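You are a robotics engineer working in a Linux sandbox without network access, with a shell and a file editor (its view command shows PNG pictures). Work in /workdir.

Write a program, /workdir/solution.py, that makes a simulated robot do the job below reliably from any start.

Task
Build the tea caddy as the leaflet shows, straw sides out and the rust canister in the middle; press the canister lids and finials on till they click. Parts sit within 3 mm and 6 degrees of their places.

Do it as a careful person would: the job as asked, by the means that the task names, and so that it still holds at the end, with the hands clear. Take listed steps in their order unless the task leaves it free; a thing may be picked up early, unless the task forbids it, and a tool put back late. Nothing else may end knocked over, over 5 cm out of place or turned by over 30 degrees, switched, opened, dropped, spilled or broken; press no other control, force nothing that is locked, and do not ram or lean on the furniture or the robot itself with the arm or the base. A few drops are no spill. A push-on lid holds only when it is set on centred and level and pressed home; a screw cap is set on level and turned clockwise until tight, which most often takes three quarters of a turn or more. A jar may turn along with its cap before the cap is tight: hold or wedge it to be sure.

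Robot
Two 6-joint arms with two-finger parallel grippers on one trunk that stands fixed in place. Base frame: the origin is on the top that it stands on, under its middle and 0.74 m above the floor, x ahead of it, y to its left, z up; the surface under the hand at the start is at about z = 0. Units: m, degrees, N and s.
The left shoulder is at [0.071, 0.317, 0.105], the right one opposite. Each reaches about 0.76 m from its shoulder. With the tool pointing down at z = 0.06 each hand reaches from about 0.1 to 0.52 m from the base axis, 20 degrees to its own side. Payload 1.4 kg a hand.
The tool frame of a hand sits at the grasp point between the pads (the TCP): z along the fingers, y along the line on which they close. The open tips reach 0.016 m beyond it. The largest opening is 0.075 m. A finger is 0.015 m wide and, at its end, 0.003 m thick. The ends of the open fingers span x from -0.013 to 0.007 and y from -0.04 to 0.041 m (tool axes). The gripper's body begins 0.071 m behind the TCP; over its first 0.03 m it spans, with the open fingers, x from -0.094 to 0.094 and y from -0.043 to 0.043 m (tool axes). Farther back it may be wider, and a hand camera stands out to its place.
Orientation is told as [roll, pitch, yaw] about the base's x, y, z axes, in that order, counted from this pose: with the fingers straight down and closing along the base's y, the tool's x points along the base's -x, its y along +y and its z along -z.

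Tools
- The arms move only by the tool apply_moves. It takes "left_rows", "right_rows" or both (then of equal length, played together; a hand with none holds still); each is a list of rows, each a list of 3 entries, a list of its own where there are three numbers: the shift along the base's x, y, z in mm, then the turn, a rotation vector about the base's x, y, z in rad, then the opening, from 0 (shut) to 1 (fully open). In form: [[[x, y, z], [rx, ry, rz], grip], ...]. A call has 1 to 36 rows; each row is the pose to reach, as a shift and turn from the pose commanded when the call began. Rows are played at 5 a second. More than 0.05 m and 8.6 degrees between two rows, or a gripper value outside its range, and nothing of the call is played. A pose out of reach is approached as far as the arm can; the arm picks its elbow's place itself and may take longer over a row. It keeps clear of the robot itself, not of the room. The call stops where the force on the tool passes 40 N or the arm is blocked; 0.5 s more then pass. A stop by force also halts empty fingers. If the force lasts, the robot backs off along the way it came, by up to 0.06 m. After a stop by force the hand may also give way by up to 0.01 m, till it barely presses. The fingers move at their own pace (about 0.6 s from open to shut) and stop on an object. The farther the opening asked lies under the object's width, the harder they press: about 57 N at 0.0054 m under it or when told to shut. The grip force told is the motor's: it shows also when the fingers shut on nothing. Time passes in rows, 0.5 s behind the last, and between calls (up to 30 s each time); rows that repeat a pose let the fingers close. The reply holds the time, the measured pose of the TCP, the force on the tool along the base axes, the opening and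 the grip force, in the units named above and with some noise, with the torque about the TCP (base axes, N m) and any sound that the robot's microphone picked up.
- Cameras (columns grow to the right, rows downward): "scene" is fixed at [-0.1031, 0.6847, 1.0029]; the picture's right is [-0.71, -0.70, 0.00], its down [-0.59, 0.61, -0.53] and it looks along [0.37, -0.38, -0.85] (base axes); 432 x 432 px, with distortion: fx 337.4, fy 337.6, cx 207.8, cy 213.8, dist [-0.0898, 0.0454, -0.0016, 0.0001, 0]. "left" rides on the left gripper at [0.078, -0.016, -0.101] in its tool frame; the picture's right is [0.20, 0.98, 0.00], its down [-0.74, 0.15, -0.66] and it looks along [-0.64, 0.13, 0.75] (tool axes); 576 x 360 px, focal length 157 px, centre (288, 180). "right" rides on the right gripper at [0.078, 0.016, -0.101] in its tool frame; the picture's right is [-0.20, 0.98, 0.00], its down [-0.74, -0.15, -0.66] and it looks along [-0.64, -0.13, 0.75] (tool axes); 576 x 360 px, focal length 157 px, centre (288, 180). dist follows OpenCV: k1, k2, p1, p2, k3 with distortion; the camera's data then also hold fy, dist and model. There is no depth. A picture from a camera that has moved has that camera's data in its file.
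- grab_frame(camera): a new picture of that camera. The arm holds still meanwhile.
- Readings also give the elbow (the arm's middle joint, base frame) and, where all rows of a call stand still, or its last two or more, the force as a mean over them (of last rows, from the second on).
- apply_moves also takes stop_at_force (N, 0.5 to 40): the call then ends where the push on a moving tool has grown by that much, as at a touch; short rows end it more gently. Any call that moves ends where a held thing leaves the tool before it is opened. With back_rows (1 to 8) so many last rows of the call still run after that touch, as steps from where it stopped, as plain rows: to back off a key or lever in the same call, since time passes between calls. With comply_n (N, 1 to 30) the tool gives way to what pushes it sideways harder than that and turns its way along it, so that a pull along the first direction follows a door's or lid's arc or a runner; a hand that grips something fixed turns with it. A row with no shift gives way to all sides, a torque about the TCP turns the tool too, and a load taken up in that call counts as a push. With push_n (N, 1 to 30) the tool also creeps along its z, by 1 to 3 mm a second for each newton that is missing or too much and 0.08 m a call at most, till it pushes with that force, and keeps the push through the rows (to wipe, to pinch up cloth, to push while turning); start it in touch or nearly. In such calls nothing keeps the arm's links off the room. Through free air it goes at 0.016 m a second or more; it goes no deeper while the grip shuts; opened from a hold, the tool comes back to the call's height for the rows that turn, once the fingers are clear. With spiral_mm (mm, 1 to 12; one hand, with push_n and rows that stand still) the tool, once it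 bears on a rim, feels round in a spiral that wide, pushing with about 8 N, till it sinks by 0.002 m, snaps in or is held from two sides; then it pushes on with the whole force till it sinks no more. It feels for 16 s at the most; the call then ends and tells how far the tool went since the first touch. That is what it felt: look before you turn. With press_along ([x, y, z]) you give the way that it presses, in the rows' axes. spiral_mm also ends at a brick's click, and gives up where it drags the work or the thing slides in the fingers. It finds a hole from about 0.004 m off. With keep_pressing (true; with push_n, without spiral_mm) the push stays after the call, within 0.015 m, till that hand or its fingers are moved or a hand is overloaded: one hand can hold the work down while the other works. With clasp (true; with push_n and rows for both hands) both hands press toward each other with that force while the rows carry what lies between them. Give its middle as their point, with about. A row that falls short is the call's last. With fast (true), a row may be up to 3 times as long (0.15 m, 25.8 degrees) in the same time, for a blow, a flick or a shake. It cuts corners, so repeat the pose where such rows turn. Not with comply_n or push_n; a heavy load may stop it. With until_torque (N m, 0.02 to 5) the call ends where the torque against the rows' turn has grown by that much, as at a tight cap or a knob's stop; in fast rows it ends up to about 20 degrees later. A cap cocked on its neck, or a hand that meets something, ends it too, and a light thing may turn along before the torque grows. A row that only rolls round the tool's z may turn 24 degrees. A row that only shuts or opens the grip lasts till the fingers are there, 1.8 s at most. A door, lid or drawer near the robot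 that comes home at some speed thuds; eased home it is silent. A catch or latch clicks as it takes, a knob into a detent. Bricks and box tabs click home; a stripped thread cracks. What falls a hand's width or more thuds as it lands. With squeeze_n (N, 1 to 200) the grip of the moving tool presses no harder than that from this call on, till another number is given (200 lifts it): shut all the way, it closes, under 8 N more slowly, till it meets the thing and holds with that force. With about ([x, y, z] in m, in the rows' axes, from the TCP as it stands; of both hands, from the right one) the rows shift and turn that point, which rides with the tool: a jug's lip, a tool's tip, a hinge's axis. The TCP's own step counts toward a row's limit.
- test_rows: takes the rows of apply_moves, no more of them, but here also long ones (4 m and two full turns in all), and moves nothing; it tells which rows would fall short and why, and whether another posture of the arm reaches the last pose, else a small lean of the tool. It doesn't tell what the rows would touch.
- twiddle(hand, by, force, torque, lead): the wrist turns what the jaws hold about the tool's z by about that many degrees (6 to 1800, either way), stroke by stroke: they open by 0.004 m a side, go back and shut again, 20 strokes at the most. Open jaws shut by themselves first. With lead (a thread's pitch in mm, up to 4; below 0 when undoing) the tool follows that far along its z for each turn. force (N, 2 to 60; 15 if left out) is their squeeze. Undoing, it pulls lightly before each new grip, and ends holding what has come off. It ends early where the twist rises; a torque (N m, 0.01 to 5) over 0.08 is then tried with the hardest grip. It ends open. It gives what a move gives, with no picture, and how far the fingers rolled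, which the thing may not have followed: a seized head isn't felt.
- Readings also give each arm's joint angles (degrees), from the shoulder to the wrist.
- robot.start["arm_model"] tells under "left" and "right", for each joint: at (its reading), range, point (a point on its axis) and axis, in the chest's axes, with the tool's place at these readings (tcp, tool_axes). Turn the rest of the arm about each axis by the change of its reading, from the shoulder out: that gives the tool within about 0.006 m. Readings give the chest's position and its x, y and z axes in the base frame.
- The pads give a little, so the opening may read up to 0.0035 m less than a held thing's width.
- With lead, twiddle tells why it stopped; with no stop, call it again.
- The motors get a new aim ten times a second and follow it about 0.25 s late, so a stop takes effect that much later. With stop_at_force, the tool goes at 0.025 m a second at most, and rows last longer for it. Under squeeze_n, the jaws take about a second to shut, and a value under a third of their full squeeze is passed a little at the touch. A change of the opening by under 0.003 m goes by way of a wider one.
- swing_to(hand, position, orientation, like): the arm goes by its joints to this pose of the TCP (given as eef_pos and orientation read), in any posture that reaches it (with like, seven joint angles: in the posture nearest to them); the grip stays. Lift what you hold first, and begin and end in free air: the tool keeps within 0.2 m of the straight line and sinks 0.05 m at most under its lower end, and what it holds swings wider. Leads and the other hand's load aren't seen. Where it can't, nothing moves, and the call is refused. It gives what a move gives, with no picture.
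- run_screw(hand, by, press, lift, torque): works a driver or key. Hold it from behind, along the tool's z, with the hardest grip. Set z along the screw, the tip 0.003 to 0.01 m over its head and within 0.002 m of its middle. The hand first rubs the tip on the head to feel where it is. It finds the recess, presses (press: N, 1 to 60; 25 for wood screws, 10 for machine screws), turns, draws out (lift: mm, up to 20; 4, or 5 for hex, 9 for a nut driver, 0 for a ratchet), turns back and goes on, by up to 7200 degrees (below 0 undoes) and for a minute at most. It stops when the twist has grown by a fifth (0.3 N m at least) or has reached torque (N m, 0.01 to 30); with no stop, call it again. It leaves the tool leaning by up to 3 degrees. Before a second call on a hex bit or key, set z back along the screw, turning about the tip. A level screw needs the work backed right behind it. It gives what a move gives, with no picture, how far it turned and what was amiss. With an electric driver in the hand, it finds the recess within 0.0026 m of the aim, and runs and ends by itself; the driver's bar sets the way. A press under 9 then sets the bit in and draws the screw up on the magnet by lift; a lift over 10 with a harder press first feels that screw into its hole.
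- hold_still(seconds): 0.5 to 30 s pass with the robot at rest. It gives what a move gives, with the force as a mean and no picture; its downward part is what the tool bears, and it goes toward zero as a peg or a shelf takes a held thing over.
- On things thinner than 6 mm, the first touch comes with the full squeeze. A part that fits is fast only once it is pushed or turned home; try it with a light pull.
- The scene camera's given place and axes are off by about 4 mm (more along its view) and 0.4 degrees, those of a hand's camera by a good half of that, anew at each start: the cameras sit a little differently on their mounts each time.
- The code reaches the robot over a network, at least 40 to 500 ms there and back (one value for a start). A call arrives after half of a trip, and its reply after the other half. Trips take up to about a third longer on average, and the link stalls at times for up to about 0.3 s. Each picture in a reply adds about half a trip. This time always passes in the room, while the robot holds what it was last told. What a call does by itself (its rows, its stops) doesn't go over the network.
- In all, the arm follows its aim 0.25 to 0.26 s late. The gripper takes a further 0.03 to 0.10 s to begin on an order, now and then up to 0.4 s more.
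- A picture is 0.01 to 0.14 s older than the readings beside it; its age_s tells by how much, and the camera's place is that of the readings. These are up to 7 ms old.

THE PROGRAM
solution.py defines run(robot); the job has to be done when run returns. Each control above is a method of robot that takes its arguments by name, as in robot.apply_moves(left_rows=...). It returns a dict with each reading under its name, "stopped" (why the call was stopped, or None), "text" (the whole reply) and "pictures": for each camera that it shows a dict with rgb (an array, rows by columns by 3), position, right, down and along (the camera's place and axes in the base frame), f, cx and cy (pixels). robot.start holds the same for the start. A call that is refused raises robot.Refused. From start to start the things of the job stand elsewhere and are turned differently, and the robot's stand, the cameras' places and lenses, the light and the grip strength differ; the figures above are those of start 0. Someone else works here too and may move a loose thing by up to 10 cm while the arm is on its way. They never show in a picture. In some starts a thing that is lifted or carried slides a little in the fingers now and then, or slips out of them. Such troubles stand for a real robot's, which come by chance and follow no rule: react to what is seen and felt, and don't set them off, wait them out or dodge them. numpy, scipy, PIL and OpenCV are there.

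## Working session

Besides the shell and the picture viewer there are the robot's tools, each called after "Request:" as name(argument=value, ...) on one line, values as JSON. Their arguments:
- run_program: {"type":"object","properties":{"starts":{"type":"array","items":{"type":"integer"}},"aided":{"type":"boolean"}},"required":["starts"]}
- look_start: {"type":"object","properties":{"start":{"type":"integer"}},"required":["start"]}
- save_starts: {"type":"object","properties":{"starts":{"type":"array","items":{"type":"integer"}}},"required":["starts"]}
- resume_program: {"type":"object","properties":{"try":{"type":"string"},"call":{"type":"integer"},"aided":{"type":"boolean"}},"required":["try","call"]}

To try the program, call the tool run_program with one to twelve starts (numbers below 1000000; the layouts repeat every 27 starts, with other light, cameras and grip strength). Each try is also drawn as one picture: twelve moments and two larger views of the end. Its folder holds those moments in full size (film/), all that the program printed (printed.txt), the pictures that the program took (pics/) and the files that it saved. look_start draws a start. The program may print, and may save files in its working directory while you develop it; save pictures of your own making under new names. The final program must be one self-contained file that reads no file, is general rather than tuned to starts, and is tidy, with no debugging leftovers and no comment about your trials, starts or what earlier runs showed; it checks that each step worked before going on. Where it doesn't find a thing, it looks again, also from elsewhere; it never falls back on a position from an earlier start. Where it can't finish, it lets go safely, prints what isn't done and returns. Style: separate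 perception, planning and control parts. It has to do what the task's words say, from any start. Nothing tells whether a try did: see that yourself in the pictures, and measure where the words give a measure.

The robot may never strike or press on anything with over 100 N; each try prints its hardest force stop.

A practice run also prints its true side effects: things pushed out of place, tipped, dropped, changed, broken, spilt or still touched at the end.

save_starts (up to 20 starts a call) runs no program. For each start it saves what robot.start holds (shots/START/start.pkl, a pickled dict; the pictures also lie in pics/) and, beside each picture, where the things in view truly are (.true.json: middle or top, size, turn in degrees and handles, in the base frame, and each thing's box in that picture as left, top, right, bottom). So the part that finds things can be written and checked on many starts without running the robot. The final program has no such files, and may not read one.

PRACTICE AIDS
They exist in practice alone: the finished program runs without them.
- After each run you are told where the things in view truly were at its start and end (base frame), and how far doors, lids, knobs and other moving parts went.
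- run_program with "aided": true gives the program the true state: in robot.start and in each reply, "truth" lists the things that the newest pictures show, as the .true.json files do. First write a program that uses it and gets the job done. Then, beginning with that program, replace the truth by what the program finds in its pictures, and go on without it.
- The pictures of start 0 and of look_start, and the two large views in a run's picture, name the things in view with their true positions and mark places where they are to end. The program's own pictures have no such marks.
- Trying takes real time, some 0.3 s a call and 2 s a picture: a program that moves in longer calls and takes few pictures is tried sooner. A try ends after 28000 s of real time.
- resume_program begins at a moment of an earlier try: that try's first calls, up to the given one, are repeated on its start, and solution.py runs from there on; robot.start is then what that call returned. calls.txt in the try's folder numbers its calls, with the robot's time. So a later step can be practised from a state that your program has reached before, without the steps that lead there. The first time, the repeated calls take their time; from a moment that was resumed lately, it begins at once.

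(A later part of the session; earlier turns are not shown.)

```bash
cd /workdir; cat src/d_see.py src/e_scene.py
```

```text
# =============================================================================
# Perception: pictures, and how well a shape's edges lie on them
# =============================================================================

def sample(image, pixels):
    flat = pixels.reshape(len(pixels), -1, 2).astype(np.float32)
    values = cv2.remap(image, flat[..., 0], flat[..., 1], cv2.INTER_LINEAR, borderMode=cv2.BORDER_REPLICATE)
    return values.reshape(pixels.shape[:-1] + image.shape[2:])


def tint_of(rgb):
    """Red against blue and green against both, whatever the brightness; and the brightness, weighed less."""
    red, green, blue = np.moveaxis(rgb, -1, 0)
    warm, leafy, total = red - blue, 2 * green - red - blue, red + green + blue + 12
    scale = np.hypot(warm, leafy) + 0.25 * total
    return np.stack([warm / scale, leafy / scale, 0.2 * np.log(total)], -1)


class Picture:
    """A hand camera's picture, balanced so that the table is grey, with that hand's reading."""

    def __init__(self, shot, hand):
        self.hand, self.reading = hand, hand.reading
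        self.focal, self.middle = shot["f"], np.array([shot["cx"], shot["cy"]]) - 0.5
        rgb = shot["rgb"].astype(np.float32)
        pixels = rgb[::4, ::4].reshape(-1, 3)
        shares = pixels / (pixels.sum(1, keepdims=True) + 1e-6)
        shares, grey = shares[(pixels.sum(1) > 150) & (pixels.max(1) < 235)], hand.grey
        for width in (0.09, 0.05, 0.025, 0.015):
            close = shares[np.linalg.norm(shares - grey, axis=1) < width]
            grey = np.median(close, axis=0) if len(close) > 300 else grey
        self.grey, self.image = grey, rgb / (3 * grey).astype(np.float32)
        self.tint = tint_of(self.image)
        self.extent = np.array(rgb.shape[1::-1])

    def project(self, points):
        return points[..., :2] / np.maximum(points[..., 2:], 1e-3) * self.focal + self.middle

    def rays(self, pixels):
        return unit(np.concatenate([(pixels - self.middle) / self.focal, np.ones(pixels.shape[:-1] + (1,))], -1))

    def shows(self, points, border=3):
        pixels = self.project(points)
        return (points[..., 2] > 0.02) & (pixels > border).all(-1) & (pixels < self.extent - 1 - border).all(-1)

    def likeness(self, stuffs):
        """How much each pixel looks like one of these stuffs, from 0 to 1."""
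        depth = np.linalg.norm(self.tint[..., :2], axis=-1)
        if PAPER in stuffs:
            light = self.image.mean(-1)
            table = np.median(light[(depth < 0.1) & (light > 70)])
            return np.clip((light - table) / (min(1.6 * table, 245) - table) * 3 - 1.5, 0, 1)
        nearest = (self.tint[..., :2] @ unit(TINTS[list(stuffs), :2]).T.astype(np.float32)).max(-1) / (depth + 1e-6)
        return np.clip((depth - 0.12) / 0.1, 0, 1) * np.clip((nearest - 0.88) / 0.08, 0, 1)


class Outline:
    """Points on the edges of one thing that a camera should see, with the stuff on either side."""

    def __init__(self, picture, camera, placed, index, spacing=2.5):
        pose, shape = placed[index]
        view = inverse(camera) @ pose
        eye = inverse(view)[:3, 3]
        edges = [(*edge, np.full(len(edge[0]), number)) for number, solid in enumerate(shape.solids) if solid.traced
                 for edge in solid.edges(eye, spacing * max(size(solid.centre - eye), 0.1) / picture.focal)]
        points, tangents, solids = (np.concatenate(column) for column in zip(*edges))
        spots = apply(view, points)
        pixels = picture.project(spots)
        runs = picture.project(apply(view, points + 1e-4 * tangents)) - pixels
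        keep = picture.shows(spots) & (np.linalg.norm(runs, axis=1) * spots[:, 2] > 2.5e-5 * picture.focal)
        points, solids, spots, pixels, runs = (a[keep] for a in (points, solids, spots, pixels, runs))
        normals = unit(runs[:, ::-1] * (-1, 1))
        rays = picture.rays(np.concatenate([pixels + k * normals for k in (0, -0.8, 0.8)])) @ camera[:3, :3].T
        depth, stuff, facing, owner = (a.reshape(3, len(points), *a.shape[1:]) for a in cast(camera[:3, 3], rays, placed))
        reach, own = np.linalg.norm(spots, axis=1), owner[1:] == index
        keep = (depth[0] > reach - 1.2 * MM) & own.any(0) & (own | (depth[1:] > reach - 2 * MM)).all(0)
        keep &= (stuff[1] != stuff[2]) | ((facing[1] * facing[2]).sum(1) < 0.7) | (abs(depth[1] - depth[2]) > 6 * MM)
        self.picture, self.points, self.normals, self.solids = picture, points[keep], normals[keep], solids[keep]
        self.stuffs, self.outward = stuff[1:, keep], (own[0] * 1.0 - own[1])[keep]
        self.change = TINTS[self.stuffs[1]] - TINTS[self.stuffs[0]]
        self.bold = np.linalg.norm(self.change, axis=1) > 0.15

    def __len__(self):
        return len(self.points)

    def slopes(self, view):
        """How far each point moves across its edge, in pixels, for a step in the thing's own axes."""
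        spots = apply(view, self.points)
        pull = np.c_[self.normals, -(self.normals * spots[:, :2]).sum(1) / spots[:, 2]]
        pull = pull * (self.picture.focal / spots[:, 2:]) @ view[:3, :3]
        return np.c_[pull, np.cross(self.points, pull)]

    def match(self, view, reach):
        """Looks across each edge for a step of the right colours: how far off it lies, and how clear it is."""
        picture, normals = self.picture, self.normals[:, None]
        span = np.ceil(np.max(reach)) + 2.5
        offsets = np.arange(-span, span + 0.1, 0.5)
        line = picture.project(apply(view, self.points))[:, None] + offsets[:, None] * normals
        colours = sum(sample(picture.image, line + k * normals[..., ::-1] * (1, -1)) for k in (-1, 0, 1)) / 3
        steps = colours[:, 2:] - colours[:, :-2]
        strength = np.sqrt(steps.mean(-1) ** 2 + 3 * steps.var(-1))
        before, here, after, offsets = strength[:, 2:-4], strength[:, 3:-3], strength[:, 4:-2], offsets[4:-4]
        tints = tint_of(colours)
        change, wanted = tints[:, 8:] - tints[:, :-8], self.change[:, None]
        fits = np.where(self.bold[:, None],
                        np.clip(2 * (change * wanted).sum(-1) / ((wanted ** 2).sum(-1) + 1e-6), 0, 1),
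                        0.7 * np.clip(1.3 - 3 * np.linalg.norm(change[..., :2], axis=-1), 0, 1))
        far = offsets / np.reshape(reach, (-1, 1))
        score = (here >= before) * (here > after) * here / (here + 8) * fits * np.exp(-far ** 2 / 2) * (abs(far) < 1.2)
        best = np.arange(len(score)), score.argmax(1)
        a, b, c = before[best], here[best], after[best]
        clear = score[best] * (score[best] > 0.12)
        return (offsets[best[1]] + 0.25 * (a - c) / np.minimum(a - 2 * b + c, -1e-6)) * (clear > 0), clear

    def contrast(self, views, width):
        """For many views at once: how well the colours on both sides of the edges agree, from 0 to about 1."""
        chosen = np.flatnonzero(self.bold)
        chosen = chosen[::1 + len(chosen) // 120]
        spots = self.points[chosen] @ views[:, :3, :3].transpose(0, 2, 1) + views[:, None, :3, 3]
        pixels, side, wanted = self.picture.project(spots), width * self.normals[chosen], self.change[chosen]
        change = sample(self.picture.tint, pixels + side) - sample(self.picture.tint, pixels - side)
        square = (wanted ** 2).sum(1)
        astray = abs(change[..., 0] * wanted[:, 1] - change[..., 1] * wanted[:, 0]) / square
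        return (np.clip((change * wanted).sum(-1) / square, -0.5, 0.8) - np.clip(astray - 0.2, 0, 0.4)).mean(1) / 0.8

    def blur(self, view, doubt):
        """How far off, in pixels, the edges may be for this covariance of the thing's pose."""
        slopes = self.slopes(view)
        return float(np.sqrt(np.percentile((slopes @ doubt * slopes).sum(1), 80)))

    def fit(self, view, doubt, step, reaches):
        """Draws the outline onto the picture. Gives the step, the information gained and the share of edges met."""
        for reach in reaches:
            now = view @ stepped(step)
            offsets, clear = self.match(now, reach)
            slopes = np.c_[self.slopes(now), self.outward]
            misses, offsets = offsets, offsets + slopes[:, :6] @ step
            for tolerance in (reach, 0.5 * reach, 0.3 * reach):
                weights = clear / (1 + (misses / tolerance) ** 2) / (EDGE_NOISE ** 2 * (1 + len(self) / 40))
                normal, pull = slopes.T @ (slopes * weights[:, None]), slopes.T @ (weights * offsets)
                swell = normal[6] / (normal[6, 6] + EDGE_SWELL ** -2)
                information = (normal - np.outer(swell, normal[6]))[:6, :6]
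                step = doubt @ np.linalg.solve(information @ doubt + np.eye(6), (pull - swell * pull[6])[:6])
                grown = pull[6] / (normal[6, 6] + EDGE_SWELL ** -2) - swell[:6] @ step
                misses = offsets - slopes @ np.r_[step, grown]
        return step, information, float(((clear > 0.15) & (abs(misses) < 0.9))[self.bold].mean())


EDGE_NOISE, EDGE_SWELL = 0.4, 0.2


def stepped(steps):
    """The poses that steps in a thing's own axes lead to."""
    steps = np.asarray(steps)
    poses = np.zeros(steps.shape[:-1] + (4, 4))
    poses[..., :3, :3] = Rotation.from_rotvec(steps[..., 3:]).as_matrix()
    poses[..., :3, 3], poses[..., 3, 3] = steps[..., :3], 1
    return poses


def grope(sights, doubt, blur, count=500):
    """Searches, by narrowing random draws, for the step that lays (outline, view) pairs best on their pictures."""
    draws = np.random.default_rng(0)
    root, best, spread = np.linalg.cholesky(doubt), np.zeros(6), 1.3 * np.eye(6)
    for width in np.geomspace(np.clip(blur / 2, 2, 7), 1.5, 4):
        tries = best + np.vstack([np.zeros(6), draws.normal(size=(count, 6)) @ spread.T])
        poses = stepped(tries @ root.T)
        scores = np.average([outline.contrast(view @ poses, width) for outline, view in sights], axis=0,
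                            weights=[np.sqrt(outline.bold.sum()) for outline, _ in sights])
        order = np.argsort(0.002 * (tries ** 2).sum(1) - scores)
        best, around = tries[order[0]], tries[order[1:20]] - tries[order[0]]
        spread, count = np.linalg.cholesky(around.T @ around / 25 + 1e-6 * np.eye(6)), 250
    return root @ best, float(scores[order[0]])


# =============================================================================
# Perception: where everything is, as one Kalman filter over the things and the arms' errors
# =============================================================================

def spreads(level, height, tilt, yaw):
    """Standard deviations of a pose, given in mm and degrees."""
    return np.array([level * MM, level * MM, height * MM, tilt * DEG, tilt * DEG, yaw * DEG])


def in_grip(forward, across, deep, pivoting, twisting):
    """Standard deviations of a held thing's pose in the tool's axes; it pivots about the line between the pads."""
    return np.array([forward * MM, across * MM, deep * MM, twisting * DEG, pivoting * DEG, twisting * DEG])


class Thing:
    """A shape with a place: on the table, on another thing or in a hand."""

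    def __init__(self, kind=None, local=np.eye(4), parent=None):
        self.kind, self.shape, self.local, self.parent = kind, kind and kind.shape, local, parent
        self.slot, self.seen, self.showing, self.quality = None, None, 0, 0.0

    @property
    def pose(self):
        return self.parent.pose @ self.local if self.parent else self.local

    @property
    def held(self):
        return isinstance(self.parent, Hand)

    @property
    def root(self):
        """The thing at the bottom of the pile that this one is part of."""
        return self.parent.root if isinstance(self.parent, Thing) else self

    def sway(self, count):
        """How the filter's errors move this thing, told about the origin."""
        slopes = self.parent.sway(count) if self.parent else np.zeros((6, count))
        if self.slot:
            slopes[:, self.slot] += in_axes(self.pose)
        return slopes

    def correct(self, step):
        self.local = self.local @ stepped(step)


class Hand:
    """Where a hand truly is: its reading, put right for the joints' offsets, sag and play and for the base's lean."""
    OFFSET, SAG, PLAY, BASE, STRAY = (slice(6 * i, 6 * i + 6) for i in range(5))
    MASSES = 1.3, 1.0, 0.45, 0.4, 0.7
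    STRAY_SPREAD = spreads(0.6, 0.6, 0.13, 0.15)

    def __init__(self, start, side):
        self.side, self.chain, self.slot, self.grey = side, Chain(start, side), None, np.full(3, 1 / 3)
        self.values = np.zeros(30)
        self.values[self.SAG] = np.array([0, 0.04, 0.06, 0.27, 0.55, 0.3]) * DEG
        self.values[self.PLAY] = np.array([-0.1, 0, 0, 0, -0.02, -0.04]) * DEG
        self.spread = np.r_[np.array([1, 1.2, 1.2, 2.5, 2.5, 2.5]) * DEG, np.array([0.01, 0.03, 0.06, 0.15, 0.3, 0.4]) * DEG,
                            np.full(6, 0.05 * DEG), spreads(4, 3, 0.8, 0.3), self.STRAY_SPREAD]
        self.reading, self.gripper = (self.chain.rest, np.zeros(6), OPEN), Thing(parent=self)
        self.take(self.read(start))
        shot = start["pictures"][side]
        lens = frame(Rotation.from_matrix(np.transpose([shot["right"], shot["down"], shot["along"]])).as_matrix(),
                     shot["position"])
        self.camera = Thing(None, inverse(self.told) @ lens, self)

    def read(self, reply):
        """The joint angles, the side of its play that each joint lies on, and the opening."""
        turned = Rotation.from_euler("xyz", reply[self.side + "_orientation"], degrees=True).as_matrix()
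        angles = self.chain.solve(frame(turned @ FINGERS_DOWN, reply[self.side + "_eef_pos"]))[0][0]
        sides = np.clip(self.reading[1] + (angles - self.reading[0]) / (0.2 * DEG), -1, 1)
        return angles, sides, reply[self.side + "_gripper_width"]

    def take(self, reading):
        self.reading = reading
        self.angles, self.sides, self.width = reading
        self.gripper.shape = gripper(self.width / MM)
        self.told, self.load = self.chain.forward(self.angles)[0][0], self.loads(self.angles)[0]
        self.correct(0)

    def loads(self, angles):
        """The torque of gravity on each joint."""
        tools, points, axes = self.chain.forward(angles)
        centres = np.concatenate([(points[:, 1:5] + points[:, 2:6]) / 2, (tools @ (0.008, 0, -0.09, 1))[:, None, :3]], 1)
        moments = np.cross(centres[:, None] - points[:, :, None], np.outer(self.MASSES, (0, 0, -9.8)))
        return (np.einsum("njmk,njk->njm", moments, axes) * np.triu(np.ones((6, 5)), -1)).sum(2)

    def bias(self, load):
        return self.values[self.OFFSET] + self.values[self.SAG] * load + self.values[self.PLAY] * self.sides

    def angles_for(self, poses):
        """The readings at which the hand truly has these poses, and how far they keep from the joints' ends."""
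        poses = np.reshape(poses, (-1, 4, 4)).copy()
        poses[:, :3, :3] = turn(-self.values[self.STRAY][3:]) @ poses[:, :3, :3]
        poses[:, :3, 3] -= self.values[self.STRAY][:3]
        angles, margin = self.chain.solve(inverse(self.base) @ poses)
        angles = angles - self.bias(self.loads(angles))
        return angles, np.minimum(margin, self.chain.slack(angles))

    def poses_at(self, angles):
        """The true poses of the tool and places of the joints at these readings."""
        angles = np.atleast_2d(angles)
        tools, points, _ = self.chain.forward(angles + self.bias(self.loads(angles)))
        tools = self.base @ tools
        tools[:, :3, 3] += self.values[self.STRAY][:3]
        return tools, apply(self.base, points)

    def correct(self, step):
        self.values = self.values + step
        self.base = nudged(upright(*self.chain.foot), self.values[self.BASE]) @ upright(*-self.chain.foot)
        tool, points, axes = (a[0] for a in self.chain.forward(self.angles + self.bias(self.load)))
        self.pose = nudged(self.base @ tool, self.values[self.STRAY])
        points, axes = apply(self.base, points), axes @ self.base[:3, :3].T
        screws = np.vstack([np.cross(points, axes).T, axes.T])
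        self.slopes = np.hstack([screws, screws * self.load, screws * self.sides,
                                 pivot(np.r_[self.chain.foot, 0]), pivot(self.pose[:3, 3])])

    def sway(self, count):
        slopes = np.zeros((6, count))
        slopes[:, self.slot] = self.slopes
        return slopes


class Scene:
    def __init__(self, start):
        self.doubt, self.members, self.things, self.walls = np.zeros((0, 0)), [], [], []
        self.hands = {side: Hand(start, side) for side in ("left", "right")}
        self.distrust_hands()

    def distrust_hands(self):
        for hand in self.hands.values():
            self.restart(hand, np.diag(hand.spread ** 2))
            self.restart(hand.camera, np.diag(spreads(2, 2, 0.3, 0.3) ** 2))

    def restart(self, member, doubt):
        """Forgets what is known of a member's error, and gives it this covariance."""
        if member.slot is None:
            member.slot = slice(len(self.doubt), len(self.doubt) + len(doubt))
            self.doubt = np.pad(self.doubt, (0, len(doubt)))
            self.members.append(member)
        self.doubt[member.slot], self.doubt[:, member.slot] = 0, 0
        self.doubt[member.slot, member.slot] = doubt

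    def put(self, thing, pose, spread, parent=None, axes=np.eye(4)):
        """Takes the thing to be at this pose, with these deviations along the given axes, and to ride on parent."""
        thing.parent, thing.local = parent, inverse(parent.pose) @ pose if parent else pose
        self.restart(thing, in_own_axes(inverse(axes) @ pose, spread))
        if thing not in self.things:
            self.things.append(thing)
        return thing

    def loosen(self, thing, spread, axes=np.eye(4)):
        """Allows for the thing having shifted by about this much."""
        self.doubt[thing.slot, thing.slot] += in_own_axes(inverse(axes) @ thing.pose, spread)

    def follow(self, hand, reading):
        """Takes a hand's new reading. The error that its model leaves fades as the joints turn."""
        kept = np.exp(-size(reading[0] - hand.angles) / 0.5)
        stray = np.arange(len(self.doubt))[hand.slot][hand.STRAY]
        self.doubt[stray] *= kept
        self.doubt[:, stray] *= kept
        self.doubt[stray, stray] += (1 - kept ** 2) * hand.STRAY_SPREAD ** 2
        hand.values[hand.STRAY] *= kept
        hand.take(reading)

    def riding_on(self, root):
        return [thing for thing in self.things if thing.root is root]

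    def missed(self, root):
        """Whether most of what the last picture should have shown of a pile was not there."""
        return sum(thing.showing * (1 if thing.seen else -1) for thing in self.riding_on(root) if thing.seen is not None) < 0

    def bodies(self, picture):
        return self.things + [picture.hand.gripper]

    def outline(self, picture, thing):
        bodies = self.bodies(picture)
        return Outline(picture, picture.hand.camera.pose, [(b.pose, b.shape) for b in bodies], bodies.index(thing))

    def observe(self, picture, things=None):
        """Fits things to a picture, the largest first, and notes in each thing's `seen` whether it was there."""
        self.follow(picture.hand, picture.reading)
        lens = inverse(picture.hand.camera.pose)
        spots = {thing: apply(lens @ thing.pose, thing.shape.centre) for thing in things or self.things}
        for thing in sorted(spots, key=lambda t: -t.shape.radius / size(spots[t])):
            large = thing.shape.radius / size(spots[thing]) * picture.focal
            thing.seen = self.fit(picture, thing) if large > 4 and picture.shows(spots[thing], -large) else None
        self.locate(picture)

    def review(self, pictures, things=None):
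        """Fits things to earlier pictures."""
        readings = {hand: hand.reading for hand in self.hands.values()}
        for picture in pictures:
            if things is None:
                self.observe(picture, [picture.hand.gripper])
            self.observe(picture, things)
        for picture in pictures:
            self.locate(picture)
        for hand, reading in readings.items():
            self.follow(hand, reading)

    def locate(self, picture):
        """Notes in a picture where its camera and its own gripper were."""
        self.follow(picture.hand, picture.reading)
        picture.camera = picture.hand.camera.pose
        picture.own = [(body.pose, body.shape) for body in self.bodies(picture) if body.parent is picture.hand]

    def retry(self, picture, thing, loose, spread, axes=np.eye(4)):
        """Fits a thing that was missed once more, supposing that `loose` has shifted. Only a plainly better fit counts."""
        doubt, quality = self.doubt.copy(), thing.quality
        self.loosen(loose, spread, axes)
        if self.fit(picture, thing, max(0.5 * thing.kind.clarity, quality + 0.12)):
            thing.seen = True
        else:
            self.doubt, thing.quality = doubt, quality
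        return thing.seen

    def fit(self, picture, thing, least=0.38):
        """Whether the thing is about where it is thought to be; None if too little of it is in view."""
        camera, count = picture.hand.camera, len(self.doubt)
        outline, view = self.outline(picture, thing), inverse(camera.pose) @ thing.pose
        thing.showing = outline.bold.sum()
        if thing.showing < 8:
            return None
        slopes = np.linalg.solve(in_axes(thing.pose), thing.sway(count) - camera.sway(count))
        linked = self.doubt @ slopes.T
        doubt = slopes @ linked + 1e-12 * np.eye(6)
        step, blur = np.zeros(6), outline.blur(view, doubt)
        if blur > 2.5:
            step = grope([(outline, view)], doubt, blur)[0]
            bodies, shift = self.bodies(picture), thing.pose @ stepped(step) @ inverse(thing.pose)
            placed = [(shift @ body.pose if body is thing or not (body.held or thing.held) else body.pose, body.shape)
                      for body in bodies]
            outline = Outline(picture, camera.pose, placed, bodies.index(thing))
            if outline.bold.sum() < 8:
                return None
        reaches = np.minimum((4, 3, 2, 1.5), max(1.5, 1 + 2.5 * blur))
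        step, information, share = outline.fit(view, doubt, step, reaches)
        pull, contrast = np.linalg.solve(doubt, step), outline.contrast((view @ stepped(step))[None], 2)[0]
        thing.quality = (share + contrast) / 2
        thing.last = dict(share=share, contrast=contrast, chi=step @ pull, blur=blur, n=int(outline.bold.sum()))
        if share < 0.45 or thing.quality < least or step @ pull > 40 or (blur > 2.5 and contrast < 0.3):
            return False
        self.doubt -= linked @ np.linalg.solve(information @ doubt + np.eye(6), information @ linked.T)
        self.doubt = (self.doubt + self.doubt.T) / 2
        errors = linked @ pull
        for member in self.members:
            member.correct(errors[member.slot])
        return True
```

```bash
cd /workdir; cat src/f_find.py src/g_room.py
```

```text
# =============================================================================
# Perception: finding things whose place is not known
# =============================================================================

def in_own_axes(pose, spread):
    """The covariance, in a pose's own axes, of these deviations along the base's axes."""
    axes = np.kron(np.eye(2), pose[:3, :3])
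    return axes.T @ np.diag(spread ** 2) @ axes


class Search:
    """Looks for shapes in pictures, leaving out the pixels that known things account for."""

    def __init__(self, pictures, known=(), low=(-0.05, -0.45), high=(0.85, 0.9)):
        self.low, self.span, self.placed, self.views = np.array(low), np.subtract(high, low), [], []
        for picture in pictures:
            grid = np.stack(np.meshgrid(*(np.arange(0.5, n, 2) for n in picture.extent)), -1)
            rays = picture.rays(grid).reshape(-1, 3) @ picture.camera[:3, :3].T
            self.views.append((picture, rays, (picture.image.sum(-1) > 43).astype(np.float32)))
            self.mask(self.views[-1], picture.own)
        self.account_for([(thing.pose, thing.shape) for thing in known])

    @staticmethod
    def mask(view, placed):
        picture, rays, free = view
        hidden = (cast(picture.camera[:3, 3], rays, placed)[3] >= 0).reshape(picture.extent[::-1] // 2).astype(np.uint8)
        hidden = cv2.resize(hidden, tuple(picture.extent), interpolation=cv2.INTER_NEAREST)
        free[cv2.dilate(hidden, np.ones((3, 3))) > 0] = 0

    def account_for(self, placed):
        self.placed += placed
        for view in self.views:
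            self.mask(view, placed)

    def plan(self, images, height, cell):
        """What the pictures agree on in a level plane, seen from above."""
        total, weight, cells = 0, 0, np.ceil(self.span / cell).astype(int)
        x, y = np.meshgrid(*(low + cell * np.arange(n, dtype=np.float32) for low, n in zip(self.low, cells)))
        plane = np.array([[cell, 0, self.low[0]], [0, cell, self.low[1]], [0, 0, height], [0, 0, 1]])
        for (picture, _, free), image in zip(self.views, images):
            lens = np.array([[picture.focal, 0, picture.middle[0]], [0, picture.focal, picture.middle[1]], [0, 0, 1]])
            warped = cv2.warpPerspective(np.dstack([image * free, free]), lens @ inverse(picture.camera)[:3] @ plane,
                                         tuple(cells), flags=cv2.INTER_LINEAR | cv2.WARP_INVERSE_MAP)
            offsets = [np.float32(c - eye) for c, eye in zip((x, y, height), picture.camera[:3, 3])]
            ahead = sum(offset * float(axis) for offset, axis in zip(offsets, picture.camera[:3, 2]))
            near = (ahead > 0.02) * 0.09 / np.maximum(sum(offset ** 2 for offset in offsets), 0.04)
            total, weight = total + near * warped[..., 0], weight + near * warped[..., 1]
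        return (total / (weight + 0.1)).astype(np.float32)

    def guesses(self, shape, rest, count, floor=0.0):
        """The poses where the shape's cross-sections best match what is seen, with their scores."""
        cell = max(0.0025, shape.radius / 40)
        images = [picture.likeness(rest.stuffs or {solid.stuff for solid in shape.solids}) for picture, _, _ in self.views]
        plans = [self.plan(images, floor + level, cell) for level in rest.levels]
        reach = int((shape.radius + size(apply(rest.pose, shape.centre)[:2])) / cell + 5)
        grid = np.stack(np.meshgrid(*[np.arange(-reach, reach + 1) * cell] * 2), -1)
        scores = np.zeros((len(rest.yaws), *plans[0].shape), np.float32)
        for score, yaw in zip(scores, rest.yaws):
            for level, plan in zip(rest.levels, plans):
                local = apply(inverse(upright(yaw=yaw) @ rest.pose), np.dstack([grid, np.full(grid.shape[:2], level)]))
                distance = np.min([solid.distance(local) for solid in shape.solids], 0) / cell
                inside, around = distance < 0.45, (distance > 1.6) & (distance < 4.4)
                kernel = (inside / inside.sum() - around / around.sum()) / len(plans)
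                score += cv2.filter2D(plan, -1, kernel.astype(np.float32), borderType=cv2.BORDER_CONSTANT)
        best, yaws, found = scores.max(0), scores.argmax(0), []
        while len(found) < count and best.max() > 0.1:
            row, column = np.unravel_index(best.argmax(), best.shape)
            place = self.low + cell * np.array([column, row])
            found.append((float(best.max()), upright(*place, floor, rest.yaws[yaws[row, column]]) @ rest.pose))
            cv2.circle(best, (int(column), int(row)), int(np.clip(0.6 * shape.radius, 0.012, 0.04) / cell), 0, -1)
        return found

    def test(self, shape, pose, spread):
        """Settles a guess on the nearest pictures. Gives how well its edges show there, and the better pose."""
        sights = []
        for picture, _, _ in sorted(self.views, key=lambda view: size(view[0].camera[:3, 3] - pose[:3, 3])):
            view = inverse(picture.camera) @ pose
            spot = apply(view, shape.centre)
            if len(sights) < 5 and picture.shows(spot, -0.5 * shape.radius / size(spot) * picture.focal):
                outline = Outline(picture, picture.camera, [(pose, shape)] + self.placed + picture.own, 0)
                sights += [(outline, view)] if outline.bold.sum() >= 8 else []
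        if len(sights) < min(2, len(self.views)):
            return 0.0, pose
        doubt = in_own_axes(pose, spread)
        step, score = grope(sights, doubt, max(outline.blur(view, doubt) for outline, view in sights), 300)
        return score, pose @ stepped(step)

    def candidates(self, kind, rests, count, floor=0.0):
        """Tested guesses for a kind of thing, as (score, kind, pose)."""
        found, radius = [], kind.shape.radius
        for rest in rests:
            twist = min(np.diff(rest.yaws)[0] / DEG, 0.4 / radius) if len(rest.yaws) > 1 else 0.1
            for _, guess in self.guesses(kind.shape, rest, count + 3, floor):
                score, pose = self.test(kind.shape, guess, spreads(radius / MM / 25 + 2.5, 0.5, 0.3, twist))
                found.append((score, kind, pose))
        return found

    def share_out(self, wanted):
        """Finds the wanted kinds (one entry for each thing), which compete for what is seen. Gives (kind, pose) pairs."""
        wanted, found = list(wanted), []
        for least, fallen in ((0.62, False), (0.55, True), (0.42, True)):
            tested = [candidate for kind in dict.fromkeys(wanted) for candidate in
                      self.candidates(kind, kind.rests if fallen else kind.rests[:1], wanted.count(kind))]
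            self.tested = tested
            for score, kind, pose in sorted(tested, key=lambda candidate: -candidate[0]):
                if score > least * kind.clarity and kind in wanted and not overlaps(pose, kind.shape, self.placed):
                    wanted.remove(kind)
                    found.append((kind, pose))
                    self.scores = getattr(self, "scores", []) + [score]
                    self.account_for([(pose, kind.shape)])
        return found


def room_around(pose, shape, placed):
    """The least distance between a shape and others."""
    points, least = apply(pose, shape.balls[:, :3]), 1.0
    for other_pose, other in placed:
        if size(apply(pose, shape.centre) - apply(other_pose, other.centre)) < shape.radius + other.radius + 0.06:
            local = apply(inverse(other_pose), points)
            least = min(least, *((solid.distance(local) - shape.balls[:, 3]).min() for solid in other.hull))
    return least


def overlaps(pose, shape, placed):
    return room_around(pose, shape, placed) < -8 * MM


def wall_beyond(pictures, start):
    """Follows the table along the x axis of a pose to where it turns dark. Gives the pose there, or None."""
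    steps = np.arange(0, 0.6, 0.005)
    points, total, count = apply(start, [[(x, y, 0) for y in np.linspace(-0.1, 0.1, 9)] for x in steps]), 0, 0
    for picture in pictures:
        spots = apply(inverse(picture.camera), points)
        rays = unit(points - picture.camera[:3, 3]).reshape(-1, 3)
        free = picture.shows(spots) & (cast(picture.camera[:3, 3], rays, picture.own)[3] < 0).reshape(len(steps), -1)
        total, count = total + (free * sample(picture.image, picture.project(spots)).mean(-1)).sum(1), count + free.sum(1)
    light = total / np.maximum(count, 1)
    lit = np.flatnonzero(light > 0.6 * np.percentile(light, 90))
    if len(lit) and (count[lit[-1]:] > 0).sum() > 8:
        return start @ upright(steps[lit[-1]])
    return None


# =============================================================================
# Planning: keeping clear of things on the way
# =============================================================================

def hand_balls(side, width):
    """Balls (x, y, z, radius) in the tool's axes that fill the hand, opened to this width, and its camera."""
    half, balls = width / MM / 2, []
    levels, *columns = np.transpose(FINGER)
    for z in (14.8, 12, 8, 4, 0, -5, -10, -16, -23, -30, -38, -46, -55):
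        back, front, thick = (np.interp(z, levels, column) for column in columns)
        radius, count = thick / 2, min(6, 1 + int(np.ceil((front - back - thick) / max(thick, 4))))
        balls += [(x, way * (half + radius), z, radius + max(0, -z / 25))
                  for x in np.linspace(back + radius, front - radius, count) for way in (1, -1)]
    span = max(30, half + 12)
    balls += [(x, y, -78, 22) for x in (-80, -56, -32, -8) for y in np.linspace(-span, span, 4)]
    lens = -1 if side == "left" else 1
    balls += [(-44, 0, -115, 38), (-44, 0, -160, 42), (87, 18 * lens, -111, 21), (55, 12 * lens, -124, 18), (20, 0, -128, 20)]
    return np.array(balls) * MM


def body_of(hand):
    """An arm as (pose, shape) pairs, for the other arm to keep clear of."""
    joints = hand.poses_at(hand.angles)[1][0]
    spots = np.vstack([np.linspace(joints[i], joints[i + 1], 4) for i in (1, 2)])
    return [(hand.pose, OTHER_HAND)] + [(upright(*spot), LINK) for spot in spots]


class Room:
    """What one arm has to keep clear of, as things stand now."""
    MARGIN = 0.015

    def __init__(self, scene, hand, width, load=None, without=(), extra=()):
        self.hand, self.balls = hand, hand_balls(hand.side, width)
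        self.tips = (self.balls[:, 2] > -0.012).sum()
        if load:
            cargo = load.shape.balls
            self.balls = np.vstack([self.balls, np.c_[apply(load.local, cargo[:, :3]), cargo[:, 3]]])
        self.placed = [(thing.pose, thing.shape) for thing in scene.things if thing is not load and thing not in without]
        self.placed += [(np.eye(4), MAST), *scene.walls, *extra] + [(upright(*h.chain.foot), FOOT) for h in scene.hands.values()]

    def clearance(self, angles):
        """The least distance of the arm from anything, for each set of joint angles; far is told as 0.03."""
        tools, joints = self.hand.poses_at(angles)
        links = [joints[:, a] + share * (joints[:, b] - joints[:, a])
                 for a, b, shares in ((1, 2, (0.5, 0.75)), (2, 3, (0, 0.25, 0.5, 0.75, 1)), (3, 4, (1,))) for share in shares]
        points = np.concatenate([self.balls[:, :3] @ tools[:, :3, :3].transpose(0, 2, 1) + tools[:, None, :3, 3],
                                 np.stack(links, 1)], 1).reshape(-1, 3)
        radii = np.tile(np.r_[self.balls[:, 3], np.full(len(links), 0.04)], len(tools))
        leeway = np.tile(0.006 * (np.arange(len(radii) // len(tools)) < self.tips), len(tools))
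        least = np.minimum(points[:, 2] - radii + leeway, 0.03)
        for pose, shape in self.placed:
            offsets = points - apply(pose, shape.centre)
            close = np.flatnonzero(np.einsum("ij,ij->i", offsets, offsets) < (shape.radius + radii + 0.03) ** 2)
            local = apply(inverse(pose), points[close])
            for solid in shape.hull if len(close) else ():
                least[close] = np.minimum(least[close], solid.distance(local) - radii[close])
        return least.reshape(len(tools), -1).min(1)

    def lofted(self, angles, height):
        """The posture with the tool raised to this height, leant outward and drawn in no more than it has to be."""
        pose = self.hand.poses_at(angles)[0][0]
        if pose[2, 3] >= height:
            return angles
        out = np.r_[unit(pose[:2, 3] - self.hand.chain.foot), 0]
        ways = sorted(itertools.product(range(0, 65, 5), range(0, 200, 20)), key=lambda way: way[0] + way[1] / 2)
        poses = [nudged(pose, np.r_[-out * inward * MM, np.cross(out, (0, 0, lean * DEG))]) for lean, inward in ways]
        postures, margins = self.hand.angles_for(raised(np.array(poses), height - pose[2, 3]))
        enough = min(2 * DEG, self.hand.chain.slack(angles) - 0.5 * DEG)
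        return postures[np.argmax(margins > enough)] if margins.max() > enough else angles

    def shortfall(self, corners):
        """By how much a way through these postures comes too close to things; near its ends less room is asked."""
        path = joined(self.hand, corners, 0.012, 4 * DEG)
        room, places = self.clearance(path), self.hand.poses_at(path)[0][:, :3, 3]
        ends = [np.clip(room[i], worst, 0.004) - 0.001 + 0.2 * np.linalg.norm(places - places[i], axis=1)
                for i, worst in ((0, -1), (-1, -0.003))]
        return (np.minimum(self.MARGIN, np.minimum(*ends)) - room).max()

    def way_to(self, goal):
        """The postures to pass through on a clear way from where the arm is, or None."""
        start, best = self.hand.angles, (0.008, None)
        heights = (0, 0.11, 0.15, 0.19, 0.24, 0.3)
        ups, downs = ([self.lofted(end, height) for height in heights] for end in (start, goal))
        ways = [[start, ups[i], downs[j], goal] for i, j in
                sorted(itertools.product(range(6), repeat=2), key=lambda pair: sum(pair) + 2 * abs(pair[0] - pair[1]))]
        ways += [[start, ups[i], ups[j], np.r_[ups[j][0], DRAWN_IN, ups[j][5]], np.r_[downs[j][0], DRAWN_IN, downs[j][5]],
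                  downs[j], downs[k], goal] for i, j, k in ((3, 3, 3), (1, 3, 1), (0, 0, 0), (1, 4, 3), (3, 4, 1), (2, 5, 2))]
        tried = set()
        for way in ways:
            way = [b for a, b in zip([None] + way, way) if a is None or size(a - b) > 1e-6]
            if np.array(way).tobytes() not in tried:
                tried.add(np.array(way).tobytes())
                best = min(best, (self.shortfall(way), way), key=lambda found: found[0])
                if best[0] <= 0:
                    break
        return best[1]


def viewpoints(room, spot, count, draws):
    """Clear postures from which the camera has a spot in plain view, each from another side."""
    hand = room.hand
    postures = draws.uniform((-115, -30, 55, 25, 40, -110), (115, 35, 120, 82, 140, 110), (5000, 6)) * DEG
    tools = hand.poses_at(postures)[0]
    eyes = tools[:, :3, :3] @ hand.camera.local[:3, 3] + tools[:, :3, 3]
    aside = np.arccos((unit(spot - eyes) * (tools[:, :3, :3] @ unit(np.array([-0.2, 0, 1])))).sum(1))
    costs = np.linalg.norm(spot - eyes, axis=1) + 0.5 * np.maximum(aside - 15 * DEG, 0) + 0.02 * abs(postures - hand.angles).max(1)
    best = [i for i in np.argsort(costs)[:600] if hand.chain.slack(postures[i]) > 3 * DEG]
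    best = np.array(best)[room.clearance(postures[best]) > 0.02]
    chosen = []
    for _ in range(count if len(best) else 0):
        chosen.append(best[costs[best].argmin()])
        costs += np.maximum(0.16 - np.linalg.norm(eyes - eyes[chosen[-1]], axis=1), 0) * 1.5
    return postures[chosen]


DRAWN_IN = np.array([-25, 95, 75, 90]) * DEG


def joined(hand, corners, length, angle):
    """Postures along straight lines between joint angles, so close that the tool moves and turns at most so much."""
    path = [corners[0]]
    for start, end in zip(corners, corners[1:]):
        tools = hand.chain.forward(np.linspace(start, end, 9))[0]
        shifts = np.linalg.norm(np.diff(tools[:, :3, 3], axis=0), axis=1)
        turns = Rotation.from_matrix(tools[1:, :3, :3] @ tools[:-1, :3, :3].transpose(0, 2, 1)).magnitude()
        count = int(np.ceil(8 * max(shifts.max() / length, turns.max() / angle, 0.01)))
        path += list(np.linspace(start, end, count + 1)[1:])


def straight(start, end, length, angle=3 * DEG):
    """Poses along a straight line, without its start."""
    step = gap(start, end)
    count = int(np.ceil(max(size(step[:3]) / length, size(step[3:]) / angle, 0.01)))
    return np.array([nudged(start, step * (i + 1) / count) for i in range(count)])
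```

```bash
cd /workdir; cat src/h_plan.py src/i_arm.py
```

```text
# =============================================================================
# Planning: which hand takes which part, how, and to where
# =============================================================================

class Seat:
    """A place for a part. catches are the heights (mm) above it at which the part may snag on its way down."""

    def __init__(self, kind, local, catches, on=None, clicks=False):
        self.kind, self.local, self.catches, self.on, self.clicks = kind, local, np.array(catches) * MM, on, clicks
        self.part, self.done = None, False

    @property
    def base(self):
        return self.on and self.on.part

    @property
    def pose(self):
        return self.base.pose @ self.local if self.on else self.local

    @property
    def entry(self):
        """Where the part should be as it meets its first catch, but at the seat's height."""
        return self.pose

    @property
    def hover(self):
        return max(self.catches, default=0.005) + 0.007


class Grooves(Seat):
    """The seat of a panel, which follows the mouths of the grooves in its two posts."""

    def __init__(self, kind, local, on, posts):
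        super().__init__(kind, local, [59.5], on)
        self.posts = sorted(posts, key=lambda post: size(post.local[:3, 3] - local[:3, 3]))[:2]

    @property
    def entry(self):
        if not all(post.part for post in self.posts):
            return self.pose
        mouths = np.array([apply(inverse(self.pose) @ post.part.pose @ POSTS.turns, (0.0105, 0, 0.0595)) for post in self.posts])
        mouths = np.where(mouths[..., 2:] > 0.03, mouths, 1)
        a, b = sorted((m[np.linalg.norm(m, axis=1).argmin(), :2] for m in mouths), key=lambda mouth: mouth[0])
        return self.pose @ upright(*(a + b) / 2, 0, np.arctan2(*(b - a)[::-1]))


def caddy(plinth):
    """The leaflet's steps, each a name and the seats that it fills in any order."""
    def at(x, y, z, yaw=0):
        return upright(x * MM, y * MM, z * MM, yaw * DEG)

    ground = Seat(PLINTHS, np.eye(4), [])
    ground.part = plinth
    rings = [Seat(kind, at(*ring, 17.7), [2.9], ground) for kind, ring in zip(CANISTERS, RINGS)]
    posts = [Seat(POSTS, at(*rod, 16), [80, 58], ground) for rod in RODS]
    sides = [Grooves(PANELS[half], at(x, y, 16, yaw), ground, posts)
             for half, x, y, yaw in ((71, 0, -50, 0), (41, 80, 0, 90), (71, 0, 50, 180), (41, -80, 0, 270))]
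    collar = Seat(COLLARS, at(0, 0, 75.5), [20.5], ground)
    return [("canisters", [ring]) for ring in rings] + [
        ("canister lids", [Seat(CAPS, at(0, 0, 37.3), [5.2], ring, clicks=True) for ring in rings]),
        ("posts", posts), ("panels", sides), ("collar", [collar]),
        ("finials", [Seat(FINIALS, at(*rod, 85.5), [10.5], ground, clicks=True) for rod in RODS]),
        ("sunburst lid", [Seat(SUNBURSTS, at(0, 0, 5.6), [4.4], collar)])]


class Move:
    """One hand takes a thing, with the tool at `grip` in the thing's axes, and sets it down at the seat."""

    def __init__(self, cost, side, thing, grip, seat):
        self.cost, self.side, self.thing, self.grip, self.seat = cost, side, thing, grip, seat


def withdrawn(tools, height, upward):
    """Poses of the tool raised by this height; unless straight upward, a leaning tool also draws back."""
    tools = raised(tools, height)
    tools[..., :2, 3] -= tools[..., :2, 2] * height * (not upward)
    return tools


class Options:
    """What it costs each hand to be at a thing in some pose, for each of the thing's turns and grips."""
    RISE, BERTH, GAP = 0.035, 0.007, 0.0035

    def __init__(self, scene, kind, pose, rise, spare, without, upward, fussy=1.0, held=None):
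        self.costs = {}
        grips, extra = (inverse(held.local)[None], np.zeros(1)) if held else (kind.grips, kind.costs)
        tools = off_the_table(pose @ kind.turns[:, None] @ grips)
        lean = np.arccos(np.clip(-tools[..., 2, 2], -1, 1))
        level = np.nonzero((lean < 62 * DEG) & (abs(tools[..., 2, 1]) < 0.3))
        for hand in [held.parent] if held else scene.hands.values():
            costs = self.costs[hand.side] = np.full(lean.shape, np.inf)
            if not len(level[0]):
                continue
            stages = [hand.angles_for(withdrawn(tools[level], rise * share, upward)) for share in (0, 0.5, 1)]
            slack = np.min([margin for _, margin in stages], 0)
            fine = np.flatnonzero(slack > (0 if held else 1.5 * DEG))
            if len(fine):
                room = Room(scene, hand, kind.width + 2 * spare, without=without)
                clear = np.min([room.clearance(angles[fine]) for angles, _ in stages], 0)
                cost = fussy * (lean[level][fine] / (28 * DEG)) ** 2 + (stages[0][0][fine, 5] / (160 * DEG)) ** 2
                cost += extra[level[1][fine]] / 2 + np.maximum(0, 2 - slack[fine] / (4 * DEG))
                cost += np.maximum(0, min(spare, 0.005) - clear) / MM
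                costs[level[0][fine], level[1][fine]] = np.where(clear > (-MM if held else 0.5 * MM), cost, np.inf)

    @classmethod
    def to_take(cls, scene, thing, pose):
        return cls(scene, thing.kind, pose, cls.RISE, cls.BERTH, [thing], pose[2, 3] > 0.003)

    @classmethod
    def to_set(cls, scene, seat, without=(), held=None):
        return cls(scene, seat.kind, seat.pose, seat.hover, cls.GAP, without, True, 2.0 if seat.on else 1.0, held)


def best_move(thing, taking, seat, setting):
    moves = []
    for side, first in taking.costs.items():
        total = first.min(0) + setting.costs[side].min(0)
        grip = total.argmin()
        moves.append(Move(total[grip], side, thing, thing.kind.turns[first[:, grip].argmin()] @ thing.kind.grips[grip], seat))
    return min(moves, key=lambda move: move.cost)


def best_spin(scene, held, seat):
    """How a held thing is best turned at a seat, in the seat's axes; None if its hand cannot put it there."""
    costs = Options.to_set(scene, seat, [held], held).costs[held.parent.side][:, 0]
    return held.kind.turns[costs.argmin()] if np.isfinite(costs.min()) else None


def free_places(scene, thing, sides):
    """Poses on the open table, among the other things, that suit these hands, the handiest first."""
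    others = [(other.pose, other.shape) for other in scene.things if other is not thing]
    others += [(np.eye(4), MAST)] + [(upright(*hand.chain.foot), FOOT) for hand in scene.hands.values()]
    table = cv2.convexHull(np.float32([pose[:2, 3] for pose, _ in others]))
    spots = [spot for spot in itertools.product(np.arange(0.14, 0.7, 0.02), np.arange(-0.5, 0.8, 0.02))
             if cv2.pointPolygonTest(table, spot, False) > 0]
    spots.sort(key=lambda spot: sum(abs(size(spot - scene.hands[side].chain.foot) - 0.28) for side in sides))
    period = 360 // min(len(thing.kind.turns), 4)
    yaws = [0] if len(thing.kind.turns) > 8 else range(0, period, 30)
    for need in (0.045, 0.02):
        used = []
        for spot in spots[:200]:
            if all(size(np.subtract(spot, other)) > 0.05 for other in used):
                poses = [upright(*spot, 0, yaw * DEG) for yaw in yaws]
                poses = [pose for pose in poses if room_around(pose, thing.shape, others) > need]
                used += [spot] if poses else []
                yield from poses


def plan(scene, things, seats):
    """The best move of one of these things to one of these seats, or else to a free place on the way there."""
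    takings = {thing: Options.to_take(scene, thing, thing.pose) for thing in things}
    settings = {seat: Options.to_set(scene, seat, [seat.part]) for seat in seats}
    pairs = [(thing, seat) for thing in things for seat in seats if thing.kind is seat.kind]
    best = min((best_move(thing, takings[thing], seat, settings[seat]) for thing, seat in pairs), key=lambda move: move.cost)
    for thing, seat in pairs:
        least = [{side: costs.min() for side, costs in options.costs.items()} for options in (takings[thing], settings[seat])]
        bound = DETOUR + sum(min(costs.values()) for costs in least)
        if bound + 1 < best.cost:
            for pose in itertools.islice(free_places(scene, thing, [min(costs, key=costs.get) for costs in least]), 30):
                stop = Seat(thing.kind, pose, [])
                there = Options.to_take(scene, thing, pose)
                first = best_move(thing, takings[thing], stop, there)
                first.cost += DETOUR + best_move(thing, there, seat, settings[seat]).cost
                best = min(best, first, key=lambda move: move.cost)
                if best.cost < bound + 1.5:
                    break
    return best if np.isfinite(best.cost) else None


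DETOUR = 3.0


# =============================================================================
# Control: one arm
# =============================================================================

class Trouble(Exception):
    """A step did not go as planned."""


class Lost(Trouble):
    def __init__(self, thing):
        super().__init__("the " + thing.kind.name + " is not where it was")
        self.thing = thing


class Arm:
    """Moves one arm to true poses. Its joints are springs with friction, so each is aimed a little beyond its goal."""
    FRICTION = np.array([0.17, 0.28, 0.22, 0.2, 0.2, 0.2]) * DEG
    STIFFNESS = np.array([80, 80, 80, 10, 10, 10])

    def __init__(self, robot, scene, side):
        self.robot, self.scene, self.side, self.hand = robot, scene, side, scene.hands[side]
        self.aim, self.droop, self.idle_droop = self.hand.angles, np.zeros(6), np.zeros(6)
        self.opening, self.load, self.clicked, self.reply = OPEN, None, False, robot.start

    def listen(self, reply):
        self.clicked |= any(line.startswith("heard") and ("snap" in line or "click" in line) for line in reply["text"].split("\n"))
        return reply

    @property
    def force(self):
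        return np.array(self.reply[self.side + "_force"])

    def play(self, aims):
        """Commands these joint angles, one to a row. Tells whether all rows were played."""
        aims = list(np.clip(aims, self.hand.chain.low, self.hand.chain.high))
        aims = list(joined(self.hand, [self.aim, aims[0]], 0.04, 8 * DEG)[1:-1]) + aims
        for first in range(0, len(aims), 36):
            start, *poses = self.hand.chain.forward([self.aim, *aims[first:first + 36]])[0]
            rows = [[list(step[:3] / MM), list(step[3:]), self.opening / OPEN] for step in (gap(start, pose) for pose in poses)]
            self.reply = self.listen(self.robot.apply_moves(**{self.side + "_rows": rows}))
            self.scene.follow(self.hand, self.hand.read(self.reply))
            self.aim, short = aims[first + len(rows) - 1], "out of reach" in self.reply["text"]
            halted = self.reply["stopped"] or (short and abs(self.aim - self.droop - self.hand.angles).max() > 5 * DEG)
            if halted or short:
                trace("halted %s %s" % (self.reply["stopped"], short and self.reply["text"].split("out of reach")[1][:130]))
                self.aim = self.hand.angles + self.droop
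            if self.load and self.hand.width < 0.4 * self.load.kind.width:
                raise Lost(self.let_go())
            if halted:
                return False
        return True

    def let_go(self):
        """Notes that the hand is empty, and gives what it held."""
        thing, self.load, self.droop = self.load, None, self.idle_droop
        return self.scene.put(thing, thing.pose, spreads(0.6, 1, 1, 1.5))

    def trace(self, path, free=True):
        """Takes the joints' readings along a path. In free air, what they miss at the end is allowed for from then on."""
        aims, lag, last = [], np.zeros(6), self.hand.angles
        for angles in path:
            lag, last = np.clip(lag + 1.5 * (angles - last), -self.FRICTION, self.FRICTION), angles
            aims.append(angles + self.droop + lag)
        done = self.play(aims)
        if done and free:
            miss = np.clip(path[-1] - self.hand.angles, -2 * DEG, 2 * DEG)
            self.droop = np.clip(self.droop + 0.8 * miss - 0.55 * np.clip(miss, -0.3 * DEG, 0.3 * DEG), -5 * DEG, 5 * DEG)
        return done

    def room(self, extra=()):
        return Room(self.scene, self.hand, max(self.opening, self.hand.width), self.load, extra=extra)

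    def travel(self, goal, extra=()):
        """Goes to a posture by a way that keeps clear of things."""
        others = [piece for hand in self.scene.hands.values() if hand is not self.hand for piece in body_of(hand)]
        corners = self.room([*others, *extra]).way_to(goal)
        if corners is None:
            raise Trouble("no clear way for the " + self.side + " arm")
        path = [goal][:len(corners) < 2]
        for leg in zip(corners, corners[1:]):
            path += [*joined(self.hand, leg, 0.03, 7 * DEG)[1:], leg[1]]
        if not self.trace(path):
            raise Trouble("the " + self.side + " arm was stopped on its way")

    def reach(self, pose, height=0.0):
        """Travels to a pose, or to the posture at this height above it."""
        self.travel(self.room().lofted(self.hand.angles_for(pose)[0][0], height))

    def rise(self, height):
        """Draws the hand straight up to this height."""
        room = self.room()
        levels = np.arange(height, self.hand.pose[2, 3], -0.02)[::-1]
        if len(levels):
            corners = [self.hand.angles] + [room.lofted(self.hand.angles, level) for level in levels]
            self.trace(joined(self.hand, corners, 0.022, 7 * DEG)[1:])

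    def slide(self, pose, step=0.008, free=True):
        """Goes to a pose in a straight line."""
        path, margins = self.hand.angles_for(straight(self.hand.pose, pose, step))
        if margins.min() < -1.5 * DEG:
            raise Trouble("out of the " + self.side + " arm's reach")
        if not self.trace(path, free):
            raise Trouble("the " + self.side + " arm was stopped")

    def settle(self, pose, tolerance, points=((0, 0, 0),), tries=4, free=True):
        """Goes to a pose, and tries again while one of these points of the tool misses its place."""
        for _ in range(tries):
            misses = (apply(pose, points) - apply(self.hand.pose, points)) * (1, 1, 0.4)
            if np.linalg.norm(misses, axis=1).max() < tolerance and size(gap(self.hand.pose, pose)[3:]) < DEG:
                break
            self.slide(pose, 0.004, free)

    def press(self, force, point, angles=None):
        """Bears straight down at a point with this force, from this posture or the present one."""
        angles = self.hand.angles if angles is None else angles
        torques = np.r_[0, 0, -force, np.cross(point, (0, 0, -force))] @ self.hand.slopes[:, Hand.OFFSET]
        aim = angles + self.droop + torques / self.STIFFNESS
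        self.play(np.vstack([joined(self.hand, [self.aim, aim], 0.005, 1.5 * DEG)[1:], aim]))

    def grip(self, opening):
        self.opening = float(np.clip(opening, 0, OPEN))
        self.play([self.aim])

    def look(self):
        picture = Picture(self.listen(self.robot.grab_frame(camera=self.side))["pictures"][self.side], self.hand)
        self.hand.grey = picture.grey
        return picture
```

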